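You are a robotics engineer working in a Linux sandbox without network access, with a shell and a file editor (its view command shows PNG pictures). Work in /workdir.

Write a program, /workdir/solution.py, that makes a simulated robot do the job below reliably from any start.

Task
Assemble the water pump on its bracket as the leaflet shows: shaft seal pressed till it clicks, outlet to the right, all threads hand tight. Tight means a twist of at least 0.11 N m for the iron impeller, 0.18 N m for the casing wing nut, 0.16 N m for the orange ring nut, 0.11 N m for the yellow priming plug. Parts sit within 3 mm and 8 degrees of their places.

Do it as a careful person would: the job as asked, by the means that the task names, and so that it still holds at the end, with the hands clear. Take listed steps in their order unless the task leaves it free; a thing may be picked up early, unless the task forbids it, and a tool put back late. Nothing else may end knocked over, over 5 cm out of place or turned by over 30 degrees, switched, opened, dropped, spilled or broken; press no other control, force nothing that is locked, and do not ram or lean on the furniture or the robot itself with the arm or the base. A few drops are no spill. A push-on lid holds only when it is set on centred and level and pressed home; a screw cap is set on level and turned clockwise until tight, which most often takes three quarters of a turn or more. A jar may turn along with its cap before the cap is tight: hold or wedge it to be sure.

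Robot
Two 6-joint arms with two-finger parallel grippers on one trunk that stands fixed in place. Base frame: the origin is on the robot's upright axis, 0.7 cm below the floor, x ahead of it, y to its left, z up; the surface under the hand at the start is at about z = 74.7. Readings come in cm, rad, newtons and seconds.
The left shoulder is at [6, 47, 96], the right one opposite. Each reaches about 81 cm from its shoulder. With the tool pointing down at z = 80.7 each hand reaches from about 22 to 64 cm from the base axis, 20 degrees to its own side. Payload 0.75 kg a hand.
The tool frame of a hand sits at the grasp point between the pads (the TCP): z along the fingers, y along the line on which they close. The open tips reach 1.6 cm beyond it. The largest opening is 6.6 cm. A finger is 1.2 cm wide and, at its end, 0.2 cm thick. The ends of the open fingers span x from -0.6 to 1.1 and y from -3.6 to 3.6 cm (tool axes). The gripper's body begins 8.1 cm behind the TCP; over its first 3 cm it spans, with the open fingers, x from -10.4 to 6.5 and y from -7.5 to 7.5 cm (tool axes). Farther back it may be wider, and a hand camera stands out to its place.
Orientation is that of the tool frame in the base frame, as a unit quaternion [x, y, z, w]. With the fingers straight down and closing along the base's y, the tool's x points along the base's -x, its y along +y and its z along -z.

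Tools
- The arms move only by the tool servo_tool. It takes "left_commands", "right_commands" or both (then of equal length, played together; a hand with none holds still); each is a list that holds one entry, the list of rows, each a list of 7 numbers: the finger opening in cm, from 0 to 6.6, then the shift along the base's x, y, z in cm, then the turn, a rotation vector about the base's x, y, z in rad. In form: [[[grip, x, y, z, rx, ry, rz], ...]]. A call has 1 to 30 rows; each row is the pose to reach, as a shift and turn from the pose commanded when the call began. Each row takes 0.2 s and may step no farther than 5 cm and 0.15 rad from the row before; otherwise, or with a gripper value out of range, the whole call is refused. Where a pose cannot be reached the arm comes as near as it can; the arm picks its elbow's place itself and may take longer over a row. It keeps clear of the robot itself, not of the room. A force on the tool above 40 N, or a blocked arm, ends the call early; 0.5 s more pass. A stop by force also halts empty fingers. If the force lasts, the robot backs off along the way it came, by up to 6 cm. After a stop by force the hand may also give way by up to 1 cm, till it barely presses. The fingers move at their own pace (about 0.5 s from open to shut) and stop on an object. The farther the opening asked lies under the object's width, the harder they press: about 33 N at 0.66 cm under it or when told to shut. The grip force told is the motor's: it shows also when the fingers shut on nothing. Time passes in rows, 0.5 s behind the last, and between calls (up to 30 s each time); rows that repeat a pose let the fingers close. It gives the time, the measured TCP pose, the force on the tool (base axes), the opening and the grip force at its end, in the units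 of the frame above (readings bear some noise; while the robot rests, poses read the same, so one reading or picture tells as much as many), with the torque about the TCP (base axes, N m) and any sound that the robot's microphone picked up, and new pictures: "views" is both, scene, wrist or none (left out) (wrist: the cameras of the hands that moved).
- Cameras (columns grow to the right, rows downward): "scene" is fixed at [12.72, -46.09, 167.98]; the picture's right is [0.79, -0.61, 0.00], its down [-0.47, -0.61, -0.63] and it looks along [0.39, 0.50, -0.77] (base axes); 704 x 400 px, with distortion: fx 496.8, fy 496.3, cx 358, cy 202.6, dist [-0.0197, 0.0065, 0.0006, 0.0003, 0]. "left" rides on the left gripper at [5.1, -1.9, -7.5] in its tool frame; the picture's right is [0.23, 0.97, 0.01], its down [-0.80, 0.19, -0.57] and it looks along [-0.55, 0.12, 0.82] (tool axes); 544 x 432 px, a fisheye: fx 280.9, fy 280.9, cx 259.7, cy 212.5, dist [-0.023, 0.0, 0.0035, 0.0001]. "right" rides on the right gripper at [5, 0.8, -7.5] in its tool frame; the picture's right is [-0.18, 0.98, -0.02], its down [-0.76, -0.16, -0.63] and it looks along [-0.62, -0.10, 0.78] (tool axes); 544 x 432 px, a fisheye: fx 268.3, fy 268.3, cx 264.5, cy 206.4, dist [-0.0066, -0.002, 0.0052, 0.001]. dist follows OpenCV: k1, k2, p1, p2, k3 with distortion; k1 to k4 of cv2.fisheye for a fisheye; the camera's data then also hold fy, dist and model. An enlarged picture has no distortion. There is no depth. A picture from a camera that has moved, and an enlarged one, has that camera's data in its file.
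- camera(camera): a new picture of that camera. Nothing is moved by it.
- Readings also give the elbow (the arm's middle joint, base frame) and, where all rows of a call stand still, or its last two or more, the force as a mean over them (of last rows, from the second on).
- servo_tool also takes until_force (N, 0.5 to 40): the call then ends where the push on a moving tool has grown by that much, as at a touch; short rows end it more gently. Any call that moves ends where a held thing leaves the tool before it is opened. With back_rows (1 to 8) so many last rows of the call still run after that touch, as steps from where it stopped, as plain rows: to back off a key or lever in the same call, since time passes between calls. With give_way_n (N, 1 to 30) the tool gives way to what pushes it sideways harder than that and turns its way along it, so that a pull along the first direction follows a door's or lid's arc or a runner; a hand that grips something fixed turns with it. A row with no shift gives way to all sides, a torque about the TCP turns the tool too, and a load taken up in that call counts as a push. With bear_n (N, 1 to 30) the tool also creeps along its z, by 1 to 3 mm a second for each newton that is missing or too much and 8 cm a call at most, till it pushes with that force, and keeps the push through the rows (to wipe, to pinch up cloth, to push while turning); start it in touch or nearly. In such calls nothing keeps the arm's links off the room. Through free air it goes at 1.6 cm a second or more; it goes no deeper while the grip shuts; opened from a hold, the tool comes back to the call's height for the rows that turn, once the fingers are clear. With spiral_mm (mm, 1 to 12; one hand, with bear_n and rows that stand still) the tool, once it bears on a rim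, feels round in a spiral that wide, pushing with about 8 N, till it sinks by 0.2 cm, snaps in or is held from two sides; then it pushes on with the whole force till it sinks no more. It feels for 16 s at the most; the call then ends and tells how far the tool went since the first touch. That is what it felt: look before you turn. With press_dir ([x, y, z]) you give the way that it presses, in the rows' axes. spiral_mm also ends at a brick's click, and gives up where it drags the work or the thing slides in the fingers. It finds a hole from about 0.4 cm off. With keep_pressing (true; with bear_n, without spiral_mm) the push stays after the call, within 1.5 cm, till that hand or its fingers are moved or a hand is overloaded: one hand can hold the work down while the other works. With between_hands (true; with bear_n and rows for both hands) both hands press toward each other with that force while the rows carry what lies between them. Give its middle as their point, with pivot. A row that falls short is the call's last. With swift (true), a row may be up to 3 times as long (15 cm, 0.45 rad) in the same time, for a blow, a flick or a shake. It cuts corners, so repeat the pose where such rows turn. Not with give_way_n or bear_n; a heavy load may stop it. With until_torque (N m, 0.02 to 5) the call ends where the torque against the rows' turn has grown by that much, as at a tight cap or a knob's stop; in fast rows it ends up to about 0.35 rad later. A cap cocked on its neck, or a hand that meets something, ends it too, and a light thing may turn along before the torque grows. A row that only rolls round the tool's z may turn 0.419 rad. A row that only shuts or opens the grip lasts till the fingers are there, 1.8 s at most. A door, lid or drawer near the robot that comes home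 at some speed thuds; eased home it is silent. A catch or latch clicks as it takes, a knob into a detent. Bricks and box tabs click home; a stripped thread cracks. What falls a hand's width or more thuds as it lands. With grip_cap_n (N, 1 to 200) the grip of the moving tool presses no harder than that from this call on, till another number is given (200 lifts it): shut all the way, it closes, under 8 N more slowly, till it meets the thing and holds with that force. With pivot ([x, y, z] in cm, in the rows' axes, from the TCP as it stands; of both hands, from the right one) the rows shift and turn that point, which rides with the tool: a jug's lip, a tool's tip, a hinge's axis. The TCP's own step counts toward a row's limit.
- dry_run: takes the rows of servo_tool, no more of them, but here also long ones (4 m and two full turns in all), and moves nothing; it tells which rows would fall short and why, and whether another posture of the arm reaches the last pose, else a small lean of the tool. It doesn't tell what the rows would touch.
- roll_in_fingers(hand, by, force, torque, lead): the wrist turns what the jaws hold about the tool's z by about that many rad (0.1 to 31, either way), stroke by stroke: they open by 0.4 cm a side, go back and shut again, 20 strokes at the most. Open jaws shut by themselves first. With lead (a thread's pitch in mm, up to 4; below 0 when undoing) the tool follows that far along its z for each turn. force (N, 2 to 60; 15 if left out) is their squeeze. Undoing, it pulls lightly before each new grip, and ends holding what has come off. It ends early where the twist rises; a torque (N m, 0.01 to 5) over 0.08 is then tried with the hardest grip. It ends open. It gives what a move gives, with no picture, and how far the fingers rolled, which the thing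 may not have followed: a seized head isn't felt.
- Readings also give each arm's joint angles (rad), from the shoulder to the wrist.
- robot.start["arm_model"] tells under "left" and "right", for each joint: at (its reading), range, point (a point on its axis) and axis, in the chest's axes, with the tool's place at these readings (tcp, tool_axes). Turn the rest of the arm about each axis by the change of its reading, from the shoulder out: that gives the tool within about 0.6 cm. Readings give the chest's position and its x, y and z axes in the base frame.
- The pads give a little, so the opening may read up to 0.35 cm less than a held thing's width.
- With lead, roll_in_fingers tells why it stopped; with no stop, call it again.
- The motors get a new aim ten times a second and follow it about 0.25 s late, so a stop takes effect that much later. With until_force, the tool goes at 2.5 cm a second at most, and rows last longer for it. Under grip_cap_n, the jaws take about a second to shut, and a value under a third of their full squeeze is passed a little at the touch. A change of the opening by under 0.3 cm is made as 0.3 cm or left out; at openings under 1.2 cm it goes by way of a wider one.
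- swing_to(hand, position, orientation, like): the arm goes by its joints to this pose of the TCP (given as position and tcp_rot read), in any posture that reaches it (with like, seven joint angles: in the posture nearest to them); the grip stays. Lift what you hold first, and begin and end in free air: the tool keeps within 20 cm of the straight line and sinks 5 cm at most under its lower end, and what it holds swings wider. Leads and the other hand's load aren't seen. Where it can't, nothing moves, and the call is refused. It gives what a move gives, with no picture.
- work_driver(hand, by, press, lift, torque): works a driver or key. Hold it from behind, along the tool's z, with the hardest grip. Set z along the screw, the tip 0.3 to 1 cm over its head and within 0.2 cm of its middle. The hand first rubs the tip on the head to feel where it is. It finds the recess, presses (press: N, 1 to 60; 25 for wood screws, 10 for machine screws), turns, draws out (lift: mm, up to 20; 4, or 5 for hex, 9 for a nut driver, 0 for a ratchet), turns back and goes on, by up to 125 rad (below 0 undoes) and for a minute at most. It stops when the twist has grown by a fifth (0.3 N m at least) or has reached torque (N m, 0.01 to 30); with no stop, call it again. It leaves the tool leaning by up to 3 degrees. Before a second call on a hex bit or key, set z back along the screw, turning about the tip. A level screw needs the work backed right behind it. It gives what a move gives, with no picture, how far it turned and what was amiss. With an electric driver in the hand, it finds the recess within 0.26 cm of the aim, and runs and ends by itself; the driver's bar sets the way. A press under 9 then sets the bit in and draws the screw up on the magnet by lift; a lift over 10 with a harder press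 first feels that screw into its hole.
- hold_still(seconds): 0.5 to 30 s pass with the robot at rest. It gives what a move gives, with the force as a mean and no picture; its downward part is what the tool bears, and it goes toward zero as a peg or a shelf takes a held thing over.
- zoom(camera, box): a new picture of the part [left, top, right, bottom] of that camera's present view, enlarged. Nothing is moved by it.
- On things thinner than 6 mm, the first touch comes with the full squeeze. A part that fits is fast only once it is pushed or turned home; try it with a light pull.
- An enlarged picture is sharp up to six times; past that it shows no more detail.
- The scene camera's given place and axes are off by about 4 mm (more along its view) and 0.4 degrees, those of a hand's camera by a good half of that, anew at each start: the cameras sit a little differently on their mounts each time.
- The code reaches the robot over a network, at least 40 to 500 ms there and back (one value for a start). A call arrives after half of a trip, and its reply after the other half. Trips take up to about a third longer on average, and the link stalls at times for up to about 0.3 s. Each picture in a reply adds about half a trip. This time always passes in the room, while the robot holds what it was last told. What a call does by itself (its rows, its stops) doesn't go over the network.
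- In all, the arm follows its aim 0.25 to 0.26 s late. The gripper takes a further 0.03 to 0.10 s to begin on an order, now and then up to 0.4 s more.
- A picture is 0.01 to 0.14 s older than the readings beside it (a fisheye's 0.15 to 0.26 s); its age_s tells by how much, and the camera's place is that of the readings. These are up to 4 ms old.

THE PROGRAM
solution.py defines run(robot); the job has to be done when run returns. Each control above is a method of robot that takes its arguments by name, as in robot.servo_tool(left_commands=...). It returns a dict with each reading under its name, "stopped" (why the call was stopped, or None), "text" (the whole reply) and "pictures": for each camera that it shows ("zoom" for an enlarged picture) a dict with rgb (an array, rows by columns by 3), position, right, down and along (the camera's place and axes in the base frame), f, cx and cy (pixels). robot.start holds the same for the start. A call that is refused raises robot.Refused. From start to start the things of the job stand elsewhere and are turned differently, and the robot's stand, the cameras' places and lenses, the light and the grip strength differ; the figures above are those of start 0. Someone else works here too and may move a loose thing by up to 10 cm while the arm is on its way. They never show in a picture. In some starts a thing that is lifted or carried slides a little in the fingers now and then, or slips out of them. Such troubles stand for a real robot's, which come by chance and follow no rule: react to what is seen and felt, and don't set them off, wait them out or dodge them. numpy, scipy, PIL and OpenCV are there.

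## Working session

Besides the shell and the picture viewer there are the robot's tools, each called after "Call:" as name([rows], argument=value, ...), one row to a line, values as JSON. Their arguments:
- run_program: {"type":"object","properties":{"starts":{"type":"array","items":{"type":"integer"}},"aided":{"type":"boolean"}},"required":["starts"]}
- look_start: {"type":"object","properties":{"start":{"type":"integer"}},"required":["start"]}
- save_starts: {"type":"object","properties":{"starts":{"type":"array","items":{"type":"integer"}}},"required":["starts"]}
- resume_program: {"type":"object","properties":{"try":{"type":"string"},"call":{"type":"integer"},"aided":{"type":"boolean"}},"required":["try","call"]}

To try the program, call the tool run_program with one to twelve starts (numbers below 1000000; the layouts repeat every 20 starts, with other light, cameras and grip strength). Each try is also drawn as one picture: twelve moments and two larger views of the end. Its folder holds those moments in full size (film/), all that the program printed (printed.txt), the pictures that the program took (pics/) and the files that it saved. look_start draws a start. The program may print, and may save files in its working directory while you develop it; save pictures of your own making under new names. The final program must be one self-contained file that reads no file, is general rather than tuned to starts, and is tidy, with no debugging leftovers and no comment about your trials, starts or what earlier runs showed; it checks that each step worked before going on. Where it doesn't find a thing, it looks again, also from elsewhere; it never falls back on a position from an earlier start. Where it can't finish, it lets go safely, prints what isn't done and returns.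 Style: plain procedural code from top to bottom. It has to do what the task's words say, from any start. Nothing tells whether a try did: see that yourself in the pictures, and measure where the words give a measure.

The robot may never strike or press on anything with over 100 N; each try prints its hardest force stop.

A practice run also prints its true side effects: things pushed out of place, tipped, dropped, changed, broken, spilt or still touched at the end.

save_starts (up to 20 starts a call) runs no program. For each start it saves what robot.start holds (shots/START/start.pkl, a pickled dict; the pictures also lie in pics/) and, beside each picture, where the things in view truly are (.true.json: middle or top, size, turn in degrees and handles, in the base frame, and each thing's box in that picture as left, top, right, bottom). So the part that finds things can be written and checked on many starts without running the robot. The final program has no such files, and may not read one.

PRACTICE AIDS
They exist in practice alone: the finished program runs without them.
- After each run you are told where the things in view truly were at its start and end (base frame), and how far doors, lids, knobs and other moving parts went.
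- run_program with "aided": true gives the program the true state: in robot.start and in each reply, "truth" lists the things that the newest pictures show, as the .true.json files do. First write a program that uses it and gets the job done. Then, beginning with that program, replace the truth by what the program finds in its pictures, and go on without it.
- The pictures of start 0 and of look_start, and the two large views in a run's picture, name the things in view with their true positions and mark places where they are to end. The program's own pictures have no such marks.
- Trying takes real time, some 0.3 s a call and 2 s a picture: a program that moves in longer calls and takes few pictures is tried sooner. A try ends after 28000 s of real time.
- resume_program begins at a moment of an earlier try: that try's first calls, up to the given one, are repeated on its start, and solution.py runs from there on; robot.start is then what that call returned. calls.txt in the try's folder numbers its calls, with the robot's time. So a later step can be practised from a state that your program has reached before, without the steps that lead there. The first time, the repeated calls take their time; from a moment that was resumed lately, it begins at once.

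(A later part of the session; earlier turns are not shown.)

```bash
cd /workdir/dev && cat src/45_handle.py src/50_screw.py
```

```text
# ---------------------------------------------------------------- taking and setting down

STIFFNESS = np.array([43.0, 265, 600, 600, 600, 600])    # of the joints, in N m per rad


def squeeze(hand, opening):
    play(hand, [ARM[hand]["aim"]] * 2, opening)


def same_turn(kind, pose, like):
    """The pose turned about the part's own axis, as far as that changes nothing, to be nearest the other one."""
    turn = inv(pose) @ like
    angle = np.arctan2(turn[1, 0] - turn[0, 1], turn[0, 0] + turn[1, 1])
    return pose @ spin(2, angle - wrapped(angle, 2 * np.pi if kind == "casing" else np.pi if kind in WINGED else 1e-6))


def sway_of(view, screen):
    """How far from its known place the pump shows in this picture."""
    return fit(assembly(), [view], np.repeat([0.001, 0.08], 3), [screen], (6, 3, 1.5))[0]


def sight(hand, name, reach, on_pump=False):
    """Measure anew where the part is. Returns whether it was seen."""
    body = BODY[name]
    kind, old = body["kind"], body["pose"]
    view = close_up(hand, skin_of(kind, old), reach + 0.6 + on_pump)
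    if on_pump:
        view["pose"] = inv(sway_of(view, (kind, old))) @ view["pose"]
    guesses = turned(old, middle_of(kind, old), np.arange(-3, 5) * np.pi / 8 if kind in WINGED else 0.0)
    pose, likeness = recognise(kind, guesses, [view], [reach, reach, 0.25 if on_pump else 0.12], standing(name))
    if not on_pump or likeness < -0.1: say('sight', name, twist_between(old, same_turn(kind, pose, old)) * [57, 57, 57, 10, 10, 10], likeness)
    show('sight', view, [(kind, pose)], standing(name))
    if likeness > -0.15:
        body["pose"] = same_turn(kind, pose, old)
    return likeness > -0.15


def levelled(pose):
    """The pose stood upright if it nearly is."""
    return frame(UP * yaw_of(pose), pose[:3, 3]) if tilt_of(pose) < 0.08 else pose


def depth_of(body, tool):
    """How far the finger tips are below the top of the part."""
    return skin_of(body["kind"], body["pose"])[:, 2].max() - carry_points(tool, TIP)[2]


def take(hand, name, grip, width):
    """Go to the part, grip it and lift it."""
    body = BODY[name]
    kind = body["kind"]
    above = depth_of(body, body["pose"] @ grip) + 0.6
    travel(hand, raised(hand, levelled(body["pose"]) @ grip, above + 1.2), width + 1.0)
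    for reach, height in ((0.8, above), (0.25, min(above, 0.45))):
        if not sight(hand, name, reach):
            raise Setback(f"the {name} is not where it was")
        goal = levelled(body["pose"]) @ grip
        sink(hand, shifted(goal, height * UP), 0.5)
        settle(hand, shifted(goal, height * UP), 0.08)
    thin = solid(kind)["high"][2] < 0.7 and kind != "gasket"
    left = sink(hand, shifted(goal, -(0.05 + 0.15 * thin) * UP), 0.2)
    say('at grip', left, tip_miss(hand, goal) * 10, LINK['readings'][hand + '_contact_force'][2])
    squeeze(hand, width - 0.25 if kind == "neck ring" else 0)
    say('gap', gap_of(hand), width, LINK['readings'][hand + '_gripper_force'])
    if not 0.3 * width < gap_of(hand) < width + 0.3:
        raise Setback(f"the fingers have missed the {name}")
    held = inv(tool_pose(hand)) @ levelled(body["pose"])
    if "force" in rise(hand, 2.5):
        raise Setback(f"the {name} does not come up")
    body.update(hand=hand, held=held)
    if kind != "gasket":
        watch(hand)


def drooping(pose, tool):
    """The pose that the limp gasket takes between the fingers and the flange."""
    tip = carry_points(tool, TIP)
    arm = (tip - pose[:3, 3]) * [1, 1, 0]
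    drop = np.clip((pose - BODY["bracket"]["pose"])[2, 3], 0, DROOP)
    return frame(np.cross(arm, UP) * drop / (2 * arm @ arm), tip) @ frame(shift=-tip) @ pose


def watch(hand, seat=None):
    """Measure how the part sits in the fingers and, given its seat, where that is from this posture."""
    body, tool = load_of(hand), tool_pose(hand)
    kind, pose = body["kind"], tool @ body["held"]
    view = close_up(hand, np.vstack([skin_of(kind, pose), skin_of(kind, pose if seat is None else seat)]), 1.0)
    if kind == "gasket":
        found, likeness = recognise(kind, drooping(pose, tool), [view], [0.5, 0.5, 0.12], assembly(), 0.02)
        found = shifted(pose, (found - drooping(pose, tool))[:3, 3] * [1, 1, 0])
    else:
        found, likeness = recognise(kind, pose, [view], [0.3, 0.3, 0.3], assembly(), 0.1)
        if likeness < -0.05:
            hinge = tool @ frame(shift=TIP)
            guesses = [turned(hinge @ spin(1, tilt) @ inv(hinge) @ pose, hinge[:3, 3], turn)
                       for tilt, turn in zip(*combinations(np.arange(-0.8, 0.9, 0.2), [-0.35, 0, 0.35]))]
            found, likeness = max((found, likeness), recognise(kind, guesses, [view], [0.8, 0.8, 0.8], assembly(), 0.15, 4),
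                                  key=itemgetter(1))
        found = same_turn(kind, fit([(kind, found)], [view], np.repeat([0.05, 0.1], 3), assembly(), (2, 1.2))[0] @ found, pose)
    play_left = max(distance_to(*finger, skin_of(kind, found)).min() for finger in gripper_solids(tool, gap_of(hand))[:2])
    change = twist_between(body['held'], inv(tool) @ found) * [57, 57, 57, 10, 10, 10]; show('watch', view, [(kind, found)], assembly())
    if seat is None or likeness < -0.25 or play_left > 0.45: say('watch', change.round(1), likeness, play_left)
    if likeness < -0.25 or play_left > 0.45 or gap_of(hand) < 0.15:
        raise Setback(f"the {kind} is not seen in the fingers")
    body.update(pose=found, held=inv(tool) @ found)
    if seat is None:
        return None
    seen = sway_of(view, (kind, found)) @ seat
    say('watch', change.round(1), likeness, 'sway', ((seen - seat)[:3, 3] * 10).round(1), 'off', (twist_between(seen, found) * [57, 57, 57, 10, 10, 10]).round(1))
    if kind == "plug" and (found - seen)[2, 3] > 1.1:
        place = shifted(BODY["washer"]["pose"], (seen - seat)[:3, 3])
        washer, likeness = recognise("washer", place, [view], [0.4, 0.4, 0.05], [*assembly("washer"), (kind, found)], 0.03)
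        say('washer', (washer - place)[:3, 3] * 10, likeness); show('watch', view, [('washer', washer)], [(kind, found)])
        if likeness < -0.25 or norm((washer - place)[:2, 3]) > 0.25:
            raise Setback("the washer has shifted")
        seen = shifted(seen, (washer - place)[:3, 3] * [0.6, 0.6, 0])
    return seen


def let_go(hand, opening=None):
    """Open the fingers. Returns the clockwise twist that they bore, by how far the wrist springs on."""
    body, before = load_of(hand), tool_pose(hand)
    if body:
        body.update(hand=None, pose=before @ body["held"])
    squeeze(hand, FULL_OPEN if body and body["kind"] == "neck ring" else opening or gap_of(hand) + 1.0)
    return -WRIST_STIFFNESS * twist_between(before, tool_pose(hand))[2]


def set_down(hand, goal):
    body = load_of(hand)
    tool = goal @ inv(body["held"])
    travel(hand, raised(hand, tool, 1.2))
    sink(hand, shifted(tool, -0.3 * UP), 0.25, 0.3)
    let_go(hand)
    rise(hand, depth_of(body, tool_pose(hand)) + 2)


def insert(hand, name, seat):
    """Lower the held part over its guide until it is down and centred."""
    body = BODY[name]
    _, height, enough = np.multiply(SEATS[body["kind"]], ROOM["size"])

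    def tool_for(above):
        tool = shifted(seen, above * UP) @ inv(body["held"])
        if tool[2, 2] > -0.25 or norm(wrist_offset(hand, tool)) > 60 or crowding(shifted(tool, UP), gap_of(hand), name) > 1.2:
            raise Setback(f"the {name} has turned in the fingers")
        return tool

    seen = seat
    travel(hand, raised(hand, tool_for(0), height + 1.5))
    seen = watch(hand, seat)
    for count in range(14):
        follow(hand, joints_for(hand, tool_for(height + 0.8)), pace=1.0)
        sink(hand, tool_for(height + 0.35), 0.3)
        seen = shifted(watch(hand, seat), spin(2, 2.4 * count)[:3, 0] * 0.015 * max(count - 3, 0) * (height > enough))
        settle(hand, tool_for(height + 0.2), 0.05, 8)
        say('aligned', (tip_miss(hand, tool_for(height)) * 10).round(1))
        if sink(hand, tool_for(max(height - 0.35, 0)), 0.15, 0.7) < 0.1:
            sink(hand, tool_for(-0.2), 0.3, 0.4)
        say('down', (tip_miss(hand, tool_for(0)) * 10).round(1), LINK['readings'][hand + '_contact_force'])
        seen = watch(hand, seat)
        *aside, height = (body["pose"] - seen)[:3, 3]
        if height < enough and (name not in CENTRED or norm(aside) < 0.07 + 0.01 * count):
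            return
    raise Setback(f"the {name} does not go on")


def press_home(hand):
    """Bear down on the held part harder and harder until it is heard to snap in."""
    aim, joints, tip = ARM[hand]["aim"], joints_now(hand), frame(shift=TIP)
    levers = twist_between(forward(hand, joints) @ tip, forward(hand, joints + 1e-4 * np.eye(6)) @ tip)[:, 5] / 1e-2
    for force in range(4, 45, 3):
        if snapped() or play(hand, [forward(hand, inverse(hand, aim) - force * levers / STIFFNESS)] * 3):
            break
        say('press', LINK['readings'][hand + '_contact_force'])
    play(hand, aim)
    if not snapped():
        raise Setback("the seal has not clicked")


def snapped():
    return "snap" in LINK["heard"] or "click" in LINK["heard"]


def nudge_gasket(seat):
    """Push the gasket off the lip: set the shut fingers beside it where it stands out, and open them."""
    body = BODY["gasket"]
    tools, _, prices = grips_of("gasket")
    off = (body["pose"] - seat)[:3, 3] * [1, 1, 0]
    outward = unit((carry_points(seat @ tools, [TIP])[:, 0] - seat[:3, 3]) * [1, 1, 0])
    goals = shifted(seat @ tools, outward * (0.8 + norm(off)) + 0.06 * UP)
    costs = np.array([grip_costs(hand, "gasket", seat) for hand in HANDS]) + prices + 30 * (1 - outward @ unit(off))
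    index, cost = cheapest(costs, lambda _, grip: price_of(crowding(shifted(goals[grip], 0.4 * UP), 1.2, "gasket")))
    if cost > 25:
        raise Setback("no finger gets beside the gasket")
    hand, goal = HANDS[index[0]], goals[index[1]]
    travel(hand, raised(hand, goal, 1.5), 0)
    sink(hand, goal, 0.3)
    for _ in range(8):
        if norm(tip_miss(hand, goal) * [1, 1, 2]) > 0.12:
            trim(hand, goal)
    say('nudge', hand, off * 10, cost, tip_miss(hand, goal) * 10)
    squeeze(hand, 1.0 + 2 * norm(off))
    squeeze(hand, 0)
    rise(hand, 5, FULL_OPEN / 4)
    return hand


# ---------------------------------------------------------------- threads

NOTCH = np.pi / 36    # strokes are planned in steps of this angle
WRIST_STIFFNESS = 10.0    # N m per rad
TIGHT = {"impeller": 0.15, "wing nut": 0.25, "plug": 0.2, "ring nut": 0.3}    # N m, with a margin over what is asked


def free_opening(kind):
    """The opening at which the fingers can turn round the part."""
    return grips_of(kind)[1][abs(grips_of(kind)[0][:, 2, 1]) < 0.1].max() + 1.0


def stroke_lengths(hand, name, place):
    """For each turn of the part at that place and each grip, through what angle the hand can turn it clockwise."""
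    tools, widths, _ = grips_of(kind_of(name))
    poses = (frame(np.outer(NOTCH * np.arange(72), UP), place + 0.15 * UP)[:, None] @ tools).reshape(-1, 4, 4)
    _, first, same = np.unique(np.round(poses.reshape(-1, 16), 3) + 0.0, axis=0, return_index=True, return_inverse=True)
    fine = (strain(hand, shifted(poses[first], UP)) < 2.5) & (poses[first, 2, 2] < -0.52) & (abs(poses[first, 2, 1]) < 0.2)
    fine[fine] = crowding(poses[first[fine]], free_opening(kind_of(name)), name) < 0.85
    for width in set(widths):
        own = fine & (widths[first % len(tools)] == width)
        fine[own] = crowding(poses[first[own]], width, name) < 0.85
    fine = fine[same].reshape(72, -1)
    return NOTCH * (np.cumprod([np.roll(fine, back, 0) for back in range(37)], 0).sum(0) - 1)


def regrip(hand, body, goal, width):
    """Shut the fingers anew on a part that sits on its thread. Returns whether they hold it as they should."""
    opening = free_opening(body["kind"])
    if norm(tip_miss(hand, goal)) > 1.5:
        travel(hand, raised(hand, goal, depth_of(body, goal) + 1), opening)
    else:
        start, end = tool_pose(hand), shifted(goal, 0.25 * UP)
        joints = np.linspace(inverse(hand, start), inverse(hand, end), 20)
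        tips = np.linspace(carry_points(shifted(start, 0.2 * UP), TIP), carry_points(end, TIP), 20)
        way = shifted(forward(hand, joints), tips - carry_points(forward(hand, joints), [TIP])[:, 0])
        follow(hand, joints_for(hand, way), opening, trust=0.6)
    sink(hand, shifted(goal, 0.15 * UP), 0.5)
    settle(hand, goal, 0.13, 5)
    squeeze(hand, 0)
    if abs(gap_of(hand) - width + 0.1) < 0.4:
        body.update(hand=hand, held=inv(goal) @ body["pose"])
    else:
        say('REGRIP failed', gap_of(hand), width, tip_miss(hand, goal) * 10)
        squeeze(hand, opening)
    return body["hand"] == hand


def stroke(hand, body, angle, pace):
    """Turn the held part clockwise about its upright axis and let go. Returns the twist that it stood, and whether it held up the hand."""
    axis, gap = body["pose"][:3, 3], gap_of(hand)
    way = turned(shifted(body["pose"] @ inv(body["held"]), -0.2 * UP), axis, np.linspace(0, -angle, 30))
    stopped = follow(hand, joints_for(hand, way[1:]), pace=pace, trust=0.0, until_torque=TIGHT[body["kind"]])
    say('twist', hand, round(np.degrees(angle)), 'lean', round(np.degrees(np.pi - tilt_of(way[0]))), 'err', (twist_between(way[-1], tool_pose(hand)) * [57, 57, 57, 10, 10, 10]).round(1), 'Fz', LINK['readings'][hand + '_contact_force'][2], 'Mz', LINK['readings'][hand + '_moment'][2], 'gap', gap, gap_of(hand))
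    held_up = "torque" in stopped or abs(gap_of(hand) - gap) > 0.35
    twist = let_go(hand, free_opening(body["kind"]))
    body["pose"] = frame(UP * yaw_of(body["pose"]), axis)
    return twist, held_up


def screw_home(hand, name, seat):
    """Turn the part down its thread, stroke by stroke, until it is tight. Returns the hand that did it."""
    body, axis = BODY[name], seat[:3, 3]
    kind = body["kind"]
    tools, widths, prices = grips_of(kind)
    lengths = np.array([stroke_lengths(own, name, axis) for own in HANDS])
    merits = np.where(lengths > 0, lengths - 0.4 * prices - 2 * (np.pi - tilt_of(tools)) ** 2, -np.inf)
    say('strokes', np.degrees(lengths.max(2).max(1)), 'least', np.degrees(lengths.max(2).min(1)))
    firm = unseen = 0
    for _ in range(100):
        height, notch = body["pose"][2, 3] - axis[2], round(yaw_of(body["pose"]) / NOTCH) % 72
        body["pose"] = frame(UP * yaw_of(body["pose"]), axis + height * UP)
        if body["hand"]:
            side, grip = HANDS.index(hand), norm(tools - inv(body["held"]), axis=(1, 2)).argmin()
        else:
            choices = merits[:, notch] + np.array([[own == hand] for own in HANDS])
            if choices.max() == -np.inf:
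                raise Setback(f"no grip can turn the {name}")
            side, grip = np.unravel_index(choices.argmax(), choices.shape)
            hand = HANDS[side]
        if body["hand"] or regrip(hand, body, turned(body["pose"], axis, -0.05) @ tools[grip], widths[grip]):
            slow = height < 0.3
            twist, held_up = stroke(hand, body, np.clip(lengths[side, notch, grip], 0.2, 1.6 if slow else 3.1), 0.5 if slow else 1.0)
            firm = firm + 2 if held_up or twist > 1.6 * TIGHT[kind] else firm + 1 if twist > TIGHT[kind] else 0
        if not sight(hand, name, 0.1, True):
            rise(hand, depth_of(body, tool_pose(hand)) + 1.5)
            unseen += not sight(hand, name, 0.3, True)
        say('TORQUE', twist, firm, 'height', body['pose'][2, 3] - axis[2], 'tilt', round(np.degrees(tilt_of(body['pose']))), 'yaw', round(np.degrees(yaw_of(body['pose']))), near_truth(body))
        if unseen > 1 or not on_guide(name):
            raise Setback(f"the {name} is not on its thread")
        if firm >= 2 and body["pose"][2, 3] - axis[2] < 0.15 + 0.04 * firm:
            return hand
    raise Setback(f"the {name} does not get tight")
```

```bash
cd /workdir/dev && cat src/10_geometry.py src/14_solids.py src/15_shapes.py
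```

```text
"""Assemble the water pump on its bracket with two arms and their hand cameras.

Lengths are in cm, angles in rad, and a pose is a 4 x 4 matrix in the base frame.
"""
from functools import cache, lru_cache, reduce
from operator import itemgetter

import cv2
import numpy as np
from numpy.linalg import inv, norm
from scipy import ndimage, sparse
from scipy.sparse.csgraph import connected_components
from scipy.spatial import ConvexHull, KDTree
from scipy.spatial.transform import Rotation

cv2.setNumThreads(1)

HANDS = ("left", "right")
OTHER = {"left": "right", "right": "left"}
UP = np.array([0.0, 0.0, 1.0])

LINK = {}    # the robot, its latest readings and the sounds that it has heard
ARM = {}     # per hand: calibration, commanded pose and grip
ROOM = {"size": 1.0}    # size of the kit, bench height, obstacles
BODY = {}    # per thing: its kind, its pose, the hand that holds it and whether it is mounted


class Setback(Exception):
    """A step has not worked out."""


# ---------------------------------------------------------------- geometry

def frame(turn=(0, 0, 0), shift=(0, 0, 0)):
    """Pose(s) from rotation vector(s) and shift(s)."""
    turn, shift = np.broadcast_arrays(np.asarray(turn, float), np.asarray(shift, float))
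    pose = np.zeros(turn.shape[:-1] + (4, 4))
    matrix = Rotation.from_rotvec(turn.reshape(-1, 3).copy()).as_matrix()
    pose[..., :3, :3] = matrix.reshape(turn.shape + (3,))
    pose[..., :3, 3] = shift
    pose[..., 3, 3] = 1
    return pose


def spin(axis, angle):
    """Pose(s) turned about the x (0), y (1) or z (2) axis."""
    angle = np.asarray(angle, float)
    i, j = (axis + 1) % 3, (axis + 2) % 3
    pose = np.zeros(angle.shape + (4, 4)) + np.eye(4)
    pose[..., i, i] = pose[..., j, j] = np.cos(angle)
    pose[..., j, i] = np.sin(angle)
    pose[..., i, j] = -np.sin(angle)
    return pose


def shifted(pose, shift):
    return frame(shift=shift) @ pose


def turned(pose, point, angle):
    """The pose turned about the upright line through the point."""
    return frame(np.multiply.outer(angle, UP), point) @ frame(shift=-point) @ pose


def nudged(pose, twist):
    """The pose turned about its own origin by twist[:3] and shifted by twist[3:]."""
    twist = np.asarray(twist, float)
    result = frame(twist[..., :3]) @ pose
    result[..., :3, 3] = pose[..., :3, 3] + twist[..., 3:]
    return result


def twist_between(start, end):
    """The twist that nudges start into end."""
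    turn = end[..., :3, :3] @ np.swapaxes(start[..., :3, :3], -1, -2)
    return np.concatenate([Rotation.from_matrix(turn).as_rotvec(), end[..., :3, 3] - start[..., :3, 3]], -1)


def carry_points(pose, points):
    return np.asarray(points, float) @ np.swapaxes(pose[..., :3, :3], -1, -2) + (
        pose[:3, 3] if pose.ndim == 2 else pose[..., None, :3, 3])


def unit(vectors):
    return vectors / (norm(vectors, axis=-1, keepdims=True) + 1e-12)


def wrapped(angle, period=2 * np.pi):
    return (angle + period / 2) % period - period / 2


def yaw_of(pose):
    return np.arctan2(pose[..., 1, 0], pose[..., 0, 0])


def tilt_of(pose):
    return np.arccos(np.clip(pose[..., 2, 2], -1, 1))


def combinations(*values):
    """Every combination of the values, as one flat array for each."""
    return [grid.ravel() for grid in np.meshgrid(*values, indexing="ij")]


# ---------------------------------------------------------------- arms

UPPER_ARM, FOREARM, TOOL_LENGTH, ELBOW_CRANK = 30.585, 30.0, 19.98, 0.196
FULL_OPEN = 6.6
PLATFORM = np.array([19.5, 85.0])    # x of the front and z of the top of what the arms stand on


def forward(hand, joints):
    """Tool pose(s) for six joint angles, counted alike for both arms."""
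    waist, shoulder, elbow, twist, pitch, roll = np.moveaxis(np.asarray(joints, float), -1, 0)
    return (frame(shift=ARM[hand]["shoulder"]) @ spin(2, waist) @ spin(1, shoulder + ELBOW_CRANK)
            @ frame(shift=UP * UPPER_ARM) @ spin(1, elbow - ELBOW_CRANK) @ frame(shift=UP * FOREARM)
            @ spin(2, twist) @ spin(1, pitch) @ spin(2, roll) @ frame(shift=UP * TOOL_LENGTH))


def wrist_offset(hand, tool):
    return tool[..., :3, 3] - TOOL_LENGTH * tool[..., :3, 2] - ARM[hand]["shoulder"]


def inverse(hand, tool):
    """Joint angles for tool pose(s); the arm is stretched where the pose is too far."""
    wrist = wrist_offset(hand, tool)
    cosine = (np.sum(wrist ** 2, -1) - UPPER_ARM ** 2 - FOREARM ** 2) / (2 * UPPER_ARM * FOREARM)
    bend = np.arccos(np.clip(cosine, -1, 1))
    waist = np.arctan2(wrist[..., 1], wrist[..., 0])
    lift = (np.arctan2(norm(wrist[..., :2], axis=-1), wrist[..., 2])
            - np.arctan2(FOREARM * np.sin(bend), UPPER_ARM + FOREARM * np.cos(bend)))
    rest = spin(1, -lift - bend) @ spin(2, -waist) @ tool
    return np.stack([waist, lift - ELBOW_CRANK, bend + ELBOW_CRANK,
                     np.arctan2(rest[..., 1, 2], rest[..., 0, 2]), tilt_of(rest),
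                     np.arctan2(rest[..., 2, 1], -rest[..., 2, 0])], -1)


def heading(hand, point):
    """Direction from the shoulder to the point(s), seen from above."""
    offset = np.asarray(point)[..., :2] - ARM[hand]["shoulder"][:2]
    return np.arctan2(offset[..., 1], offset[..., 0])


def leaning(point, direction, lean, roll=0.0):
    """Tool pose(s) at the point with the fingers leaning from straight down toward the direction."""
    return frame(shift=point) @ spin(2, direction) @ spin(1, np.pi - np.asarray(lean)) @ spin(2, roll)


def command(name, **arguments):
    reply = getattr(LINK["robot"], name)(**arguments)
    if "left_position" in reply:
        LINK["readings"] = reply
    LINK["heard"] += str(reply.get("heard") or "")
    return reply


def read_pose(hand):
    """The tool pose as the motors tell it."""
    readings = LINK["readings"]
    return frame(Rotation.from_quat(readings[hand + "_tcp_rot"]).as_rotvec(), readings[hand + "_position"])


def gap_of(hand):
    return LINK["readings"][hand + "_finger_gap"]


def with_offsets(hand, pose, offsets):
    joints = inverse(hand, pose)
    return forward(hand, joints + offsets) @ inv(forward(hand, joints)) @ pose


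def tool_pose(hand):
    """Where the tool truly is."""
    return ARM[hand]["base"] @ with_offsets(hand, read_pose(hand), ARM[hand]["offsets"])


def as_read(hand, pose):
    """What the motors read when the tool truly is at the pose(s)."""
    return with_offsets(hand, inv(ARM[hand]["base"]) @ pose, -ARM[hand]["offsets"])


def begin(robot):
    start = robot.start
    LINK.update(robot=robot, readings=start, heard="")
    for hand in HANDS:
        lens = {key: value for key, value in start["pictures"][hand].items() if key != "rgb"}
        ARM[hand] = dict(shoulder=np.add(start["chest position"], start["arm_model"][hand]["point"][1]),
                         offsets=np.zeros(6), base=np.eye(4), slack=np.zeros(6), grip=FULL_OPEN, lens=lens,
                         size=start["pictures"][hand]["rgb"].shape[1::-1],
                         mount=inv(read_pose(hand)) @ given_pose(lens), cast=0)
        ARM[hand]["aim"] = forward(hand, joints_now(hand) - sag_of(joints_now(hand)))


# ---------------------------------------------------------------- cameras

def given_pose(picture):
    axes = np.column_stack([picture["right"], picture["down"], picture["along"]])
    return frame(Rotation.from_matrix(axes).as_rotvec(), picture["position"])


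def fisheye_gain(view, angle):
    return 1 + sum(k * angle ** (2 * n + 2) for n, k in enumerate(view["dist"]))


def project(view, points):
    """Pixels of base-frame points in a hand picture or an enlarged one."""
    local = carry_points(inv(view["pose"]), points)
    if view.get("model") == "fisheye":
        radius = norm(local[..., :2], axis=-1, keepdims=True) + 1e-9
        angle = np.arctan2(radius, local[..., 2:])
        flat = local[..., :2] / radius * angle * fisheye_gain(view, np.minimum(angle, 1.3))
    else:
        flat = local[..., :2] / np.maximum(local[..., 2:], 1e-3)
    return flat * [view["f"], view.get("fy", view["f"])] + [view["cx"], view["cy"]]


def lens_rays(view, pixels):
    """Unit rays through the pixels, in the camera's own axes."""
    flat = (np.asarray(pixels, float) - [view["cx"], view["cy"]]) / [view["f"], view.get("fy", view["f"])]
    radius = norm(flat, axis=-1, keepdims=True) + 1e-9
    angle = np.arctan(radius)
    if view.get("model") == "fisheye":
        for _ in range(6):
            angle = radius / fisheye_gain(view, angle)
    return np.concatenate([flat / radius * np.sin(angle), np.cos(angle)], -1)


def camera_now(hand):
    return dict(ARM[hand]["lens"], pose=tool_pose(hand) @ ARM[hand]["mount"])


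def as_view(camera, picture):
    """A picture with its camera's true pose and the state of both grippers."""
    view = dict(picture, camera=camera, grippers={hand: (tool_pose(hand), gap_of(hand)) for hand in HANDS})
    if camera in HANDS:
        view.update(pose=camera_now(camera)["pose"], read=read_pose(camera))
    else:
        view.update(pose=given_pose(picture))
    return view


def snapshot(hand):
    return as_view(hand, command("camera", camera=hand)["pictures"][hand])


def close_up(hand, points, margin=0.5):
    """An enlarged picture that holds the points and a margin around them."""
    spots = np.reshape(points, (-1, 1, 3)) + margin * np.vstack([np.eye(3), -np.eye(3)])
    size = np.array(ARM[hand]["size"])
    pixels = np.clip(project(camera_now(hand), spots.reshape(-1, 3)), 0, size)
    half = np.clip(np.ptp(pixels, axis=0).max() / 2, 40, size.min() / 2)
    middle = np.clip((pixels.min(0) + pixels.max(0)) / 2, half, size - half)
    box = [int(value) for value in np.r_[middle - half, middle + half]]
    return as_view(hand, command("zoom", camera=hand, box=box)["pictures"]["zoom"])


# ---------------------------------------------------------------- solids

def lathe(outline, at=(0, 0, 0), turn=(0, 0, 0)):
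    """A solid of revolution; the outline runs anticlockwise as radius, height, radius, height ..."""
    return dict(outline=np.reshape(outline, (-1, 2)).astype(float), half=0, pose=frame(turn, at))


def prism(outline, half, at=(0, 0, 0), turn=(0, 0, 0)):
    """An outline in x and z, drawn out by half to either side along y."""
    return dict(lathe(outline, at, turn), half=half)


def loft(*sections):
    """The convex solid through rectangles given as z, least x, greatest x, least y, greatest y."""
    corners = np.array([[(x0, y0, z), (x1, y0, z), (x1, y1, z), (x0, y1, z)] for z, x0, x1, y0, y1 in sections], float)
    return dict(corners=corners, pose=np.eye(4))


def around(angles, *pieces):
    return [dict(piece, pose=spin(2, angle) @ piece["pose"]) for angle in angles for piece in pieces]


def piece_distance(piece, points):
    local = carry_points(inv(piece["pose"]), points).astype(np.float32)
    if "corners" in piece:
        planes = ConvexHull(piece["corners"].reshape(-1, 3)).equations.astype(np.float32)
        return reduce(np.maximum, (local @ plane[:3] + plane[3] for plane in planes))
    x, z = local[:, 0] if piece["half"] else np.hypot(local[:, 0], local[:, 1]), local[:, 2]
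    nearest, inside = np.full(len(x), 1e4, np.float32), np.zeros(len(x), bool)
    for (x0, z0), (x1, z1) in zip(piece["outline"].tolist(), np.roll(piece["outline"], -1, 0).tolist()):
        dx, dz, u, v = x1 - x0, z1 - z0, x - x0, z - z0
        inside ^= ((z0 > z) != (z1 > z)) & ((v * dx - u * dz) * dz > 0)
        if piece["half"] or x0 or x1:
            share = np.clip((u * dx + v * dz) / (dx * dx + dz * dz), 0, 1)
            nearest = np.minimum(nearest, (u - share * dx) ** 2 + (v - share * dz) ** 2)
    distance = np.where(inside, -np.sqrt(nearest), np.sqrt(nearest))
    return np.maximum(distance, abs(local[:, 1]) - piece["half"]) if piece["half"] else distance


def piece_edges(piece, eye):
    """Middles and spans of short bits of the piece's creases, and of its contour as seen from the eye."""
    curves = np.zeros((2, 0, 3))
    if "corners" in piece:
        corners = piece["corners"]
        ends = np.vstack([corners[:1], corners[:-1]]), np.vstack([np.roll(corners[:1], 1, 1), corners[1:]])
    else:
        corner, following = piece["outline"], np.roll(piece["outline"], -1, 0)
        normal = unit((following - corner)[:, ::-1] * [1, -1])
        sharp = corner[np.sum(normal * np.roll(normal, 1, 0), 1) < 0.9]
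        if piece["half"]:
            ends = [np.vstack([np.insert(points, 1, side * piece["half"], 1) for points, side in run])
                    for run in ([(corner, 1), (corner, -1), (sharp, 1)], [(following, 1), (following, -1), (sharp, -1)])]
        else:
            def revolved(points, angles):
                return np.stack(np.broadcast_arrays(points[:, :1] * np.cos(angles), points[:, :1] * np.sin(angles),
                                                    points[:, 1:]), -1).reshape(-1, 3)

            x, y, z = carry_points(inv(piece["pose"]), eye)
            convex = normal[:, 0] > 0.1
            cosine = np.sum(normal * (corner - [0, z]), 1)[convex] / (normal[convex, 0] * np.hypot(x, y) + 1e-9)
            angles = np.arctan2(y, x) + np.arccos(np.clip(cosine, -1, 1))[:, None] * [1, -1]
            last = np.where(abs(cosine[:, None]) < 1, following[convex], corner[convex])
            ends = revolved(corner[convex], angles), revolved(last, angles)
            angles = np.arange(120) * np.pi / 60
            curves = revolved(sharp, angles), revolved(sharp * [np.pi / 60, 0], angles + np.pi / 2)
    start, span = ends[0].reshape(-1, 1, 3), (ends[1] - ends[0]).reshape(-1, 1, 3) / 24
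    points = np.vstack([curves[0], (start + span * np.arange(0.5, 24)[:, None]).reshape(-1, 3)])
    return carry_points(piece["pose"], points), np.vstack([curves[1], np.repeat(span[:, 0], 24, 0)]) @ piece["pose"][:3, :3].T


@cache
def solid(kind):
    """The kind's signed distance on a grid, its bounds, and points on its skin."""
    points = np.vstack([piece_edges(piece, 30 * UP)[0] for piece in SHAPES[kind]])
    low, high = points.min(0), points.max(0)
    cell = (np.prod(high - low + 0.5) / 1.5e5) ** (1 / 3)
    axes = [np.arange(a - 3 * cell, b + 4 * cell, cell) for a, b in zip(low, high)]
    nodes = np.column_stack(combinations(*axes))
    grid = reduce(np.minimum, (piece_distance(piece, nodes) for piece in SHAPES[kind]))
    skin = nodes[abs(grid) < cell / 2]
    skin = skin[np.argsort(-norm(skin - (low + high) / 2, axis=1))]
    skin = skin[np.unique(np.round(skin / max(0.25, 3 * cell)), axis=0, return_index=True)[1]]
    return dict(grid=grid.reshape([len(axis) for axis in axes]), origin=low - 3 * cell, cell=cell, low=low, high=high, skin=skin)


def size_of(kind):
    return 1.0 if kind in ("finger", "gripper") else ROOM["size"]


def distance_to(kind, pose, points):
    """Signed distance of the points from a solid at the pose(s)."""
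    shape, size = solid(kind), size_of(kind)
    index = (carry_points(inv(pose), points) / size - shape["origin"]) / shape["cell"]
    inner = np.clip(index, 0, np.array(shape["grid"].shape) - 1)
    near = ndimage.map_coordinates(shape["grid"], inner.reshape(-1, 3).T, order=1).reshape(inner.shape[:-1])
    return size * np.copysign(np.hypot(near, norm(index - inner, axis=-1) * shape["cell"]), near)


def skin_of(kind, pose):
    return carry_points(pose, solid(kind)["skin"] * size_of(kind))


def gripper_solids(tool, gap):
    tip, finger = tool @ frame(shift=TIP), frame(shift=[0, gap / 2, 0])
    return [("finger", tip @ finger), ("finger", tip @ np.diag([1.0, -1, 1, 1]) @ finger), ("gripper", tool)]


def in_sight(points, eye, solids):
    """Which of the points no solid hides from the eye."""
    seen = np.ones(len(points), bool)
    rays, far = unit(eye - points), norm(eye - points, axis=1) - 2.5
    for kind, pose in solids:
        shape = solid(kind)
        offset = carry_points(pose, (shape["low"] + shape["high"]) / 2) - points
        ahead = np.sum(offset * rays, 1)
        chord = np.sqrt(np.maximum(norm(shape["high"] - shape["low"]) ** 2 / 3.6 - np.sum(offset ** 2, 1) + ahead ** 2, 0))
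        along, end = np.maximum(ahead - chord, shape["cell"]), np.minimum(ahead + chord, far)
        for _ in range(30):
            live = np.flatnonzero(seen & (along < end))
            if not len(live):
                break
            distance = distance_to(kind, pose, points[live] + along[live, None] * rays[live])
            seen[live] = distance > -0.2 * shape["cell"]
            along[live] += np.maximum(distance, 0.7 * shape["cell"] + 0.03 * along[live])
    return seen


def standing(without=None):
    """The known solids that no hand holds."""
    return [(body["kind"], body["pose"]) for name, body in BODY.items() if name != without and not body["hand"]]


def assembly(without=None):
    return [(body["kind"], body["pose"]) for name, body in BODY.items() if name != without and body["mounted"]]


def load_of(hand):
    return next((body for body in BODY.values() if body["hand"] == hand), None)


# ---------------------------------------------------------------- the gripper and the kit

ORDER = ["seal", "shim", "impeller", "gasket", "diffuser", "neck ring", "casing", "wing nut 1", "wing nut 2", "wing nut 3",
         "washer", "plug", "valve", "hose tail", "ring nut"]
STUD_ANGLES = np.radians([90, -30, -150])
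STUD_CIRCLE = 5.8
PORT = np.array([0, -6.35, 4.28])
QUARTER = np.pi / 2
DROOP = 2.2    # how far the gasket hangs down when it is held by its wall
WINGED = ("wing nut", "plug")
TIP = np.array([0.35, 0.05, 1.5])    # middle of the fingers' ends in the tool frame


def ring(inner, outer, height, bevel):
    return lathe([inner + bevel, 0, outer - bevel, 0, outer, bevel, outer, height - bevel,
                  outer - bevel, height, inner + bevel, height, inner, height - bevel, inner, bevel])


SHAPES = {
    "finger": [loft((0, -0.505, 0.505, -0.01, 0.15), (-4.6, -2.105, 1.405, 0.45, 2.2)),
               loft((-4.6, -2.1, 1.4, 0.45, 2.2), (-6.5, -3, 2.5, 0.8, 2.6), (-9, -2.5, 1.7, 1.0, 2.7))],
    "gripper": [loft((-7.3, -2.3, 1.9, -7.6, 7.6), (-10.2, -4.1, 1.9, -7.6, 7.6)),
                loft((-10, -4, 2.2, -2.8, 2.8), (-21, -3.5, 3, -3.2, 3.2)),
                loft((-9.4, -11, -9.5, -2.8, 2.8), (-12, -11.8, -3, -2.8, 2.8), (-14, -8.5, -3, -2.8, 2.8)),
                loft((-7, 4.8, 6.4, -3, 3), (-9.4, 1.5, 6.4, -3, 3))],
    "bracket": [lathe([0, -2.75, 4, -2.75, 4, -0.77, 5.5, -0.77, 5.5, 0, 4.5, 0, 4.5, 0.3, 4.4, 0.4, 4.3, 0.4, 4.2, 0.3,
                       4.2, 0, 0.59, 0, 0.59, 2.35, 0.46, 2.5, 0, 2.5]),
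                *around(STUD_ANGLES, lathe([0, -0.77, 0.88, -0.77, 0.88, -0.01, 0.29, -0.01, 0.29, 5.8, 0.175, 6, 0, 6],
                                           (STUD_CIRCLE, 0, 0))),
                prism([-7.25, -3.3, 7.25, -3.3, 7.25, -2.75, -7.25, -2.75], 7.25)],
    "seal": [lathe([0.62, 0, 1.25, 0, 1.25, 0.32, 1.12, 0.32, 1.12, 0.87, 1.22, 0.87, 1.22, 1.16, 0.62, 1.16])],
    "shim": [ring(0.615, 1.115, 0.2, 0.042)],
    "impeller": [lathe([0.62, 0, 3.35, 0, 3.35, 0.3, 0.96, 0.3, 0.96, 2.43, 0.81, 2.58, 0, 2.58, 0, 1.4, 0.62, 1.4])],
    "gasket": [ring(4.55, 5.22, 0.28, 0.05)],
    "diffuser": [lathe([3.7, 0, 4.14, 0, 4.14, 3, 3.94, 3.2, 1.52, 3.2, 1.52, 4.87, 1.42, 4.97, 1.19, 4.97, 1.19, 2.9,
                        3.7, 2.9])],
    "neck ring": [ring(1.6, 2.24, 0.64, 0.06)],
    "casing": [lathe([4.55, 0, 5.2, 0, 5.2, 0.43, 4.92, 0.7, 4.92, 3.64, 4.53, 4.13, 2, 4.13, 2, 6.6, 1.92, 6.73,
                      1.58, 6.73, 1.58, 3.75, 4.55, 3.6]),
               *around(STUD_ANGLES, lathe([0.33, 0, 0.765, 0, 0.765, 4.3, 0.48, 4.3, 0.33, 4.15], (STUD_CIRCLE, 0, 0))),
               lathe([0.8, 4.6, 1.24, 4.6, 1.24, 9.04, 0.8, 9.04], (0, 0, 1.79), (QUARTER, 0, 0)),
               lathe([0.685, -1.6, 1.107, -2, 1.107, 0, 0.685, 0], PORT)],
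    "wing nut": [lathe([0.315, 0, 0.67, 0, 0.562, 0.865, 0.315, 0.865]),
                 *around([0, np.pi], prism([0.45, 0.16, 0.67, 0.16, 1.42, 0.78, 1.435, 1.28, 1.325, 1.5, 0.71, 1.5,
                                            0.45, 0.865], 0.124))],
    "washer": [ring(0.68, 1.1, 0.25, 0.045)],
    "plug": [lathe([0, 0, 0.535, 0, 0.655, 0.12, 0.655, 1.08, 1.125, 1.08, 1.125, 1.48, 0, 1.48]),
             prism([-1.09, 1.48, 1.09, 1.48, 1.09, 2.85, -1.09, 2.85], 0.25)],
    "valve": [lathe([0, 0, 1.35, 0, 1.5, 0.15, 1.5, 0.72, 1.98, 0.72, 1.98, 1.02, 0.79, 1.02, 0.79, 2.12, 0.645, 2.27,
                     0, 2.27])],
    "hose tail": [lathe([0.85, 0, 1.97, 0, 1.97, 0.355, 1.2, 0.355, 1.2, 4.2, 1.055, 4.38, 0.85, 4.38])],
    "ring nut": [lathe([2.05, 0, 2.58, 0, 2.58, 1.92, 2.39, 2.1, 1.27, 2.1, 1.27, 1.72, 2.05, 1.72])],
}
```

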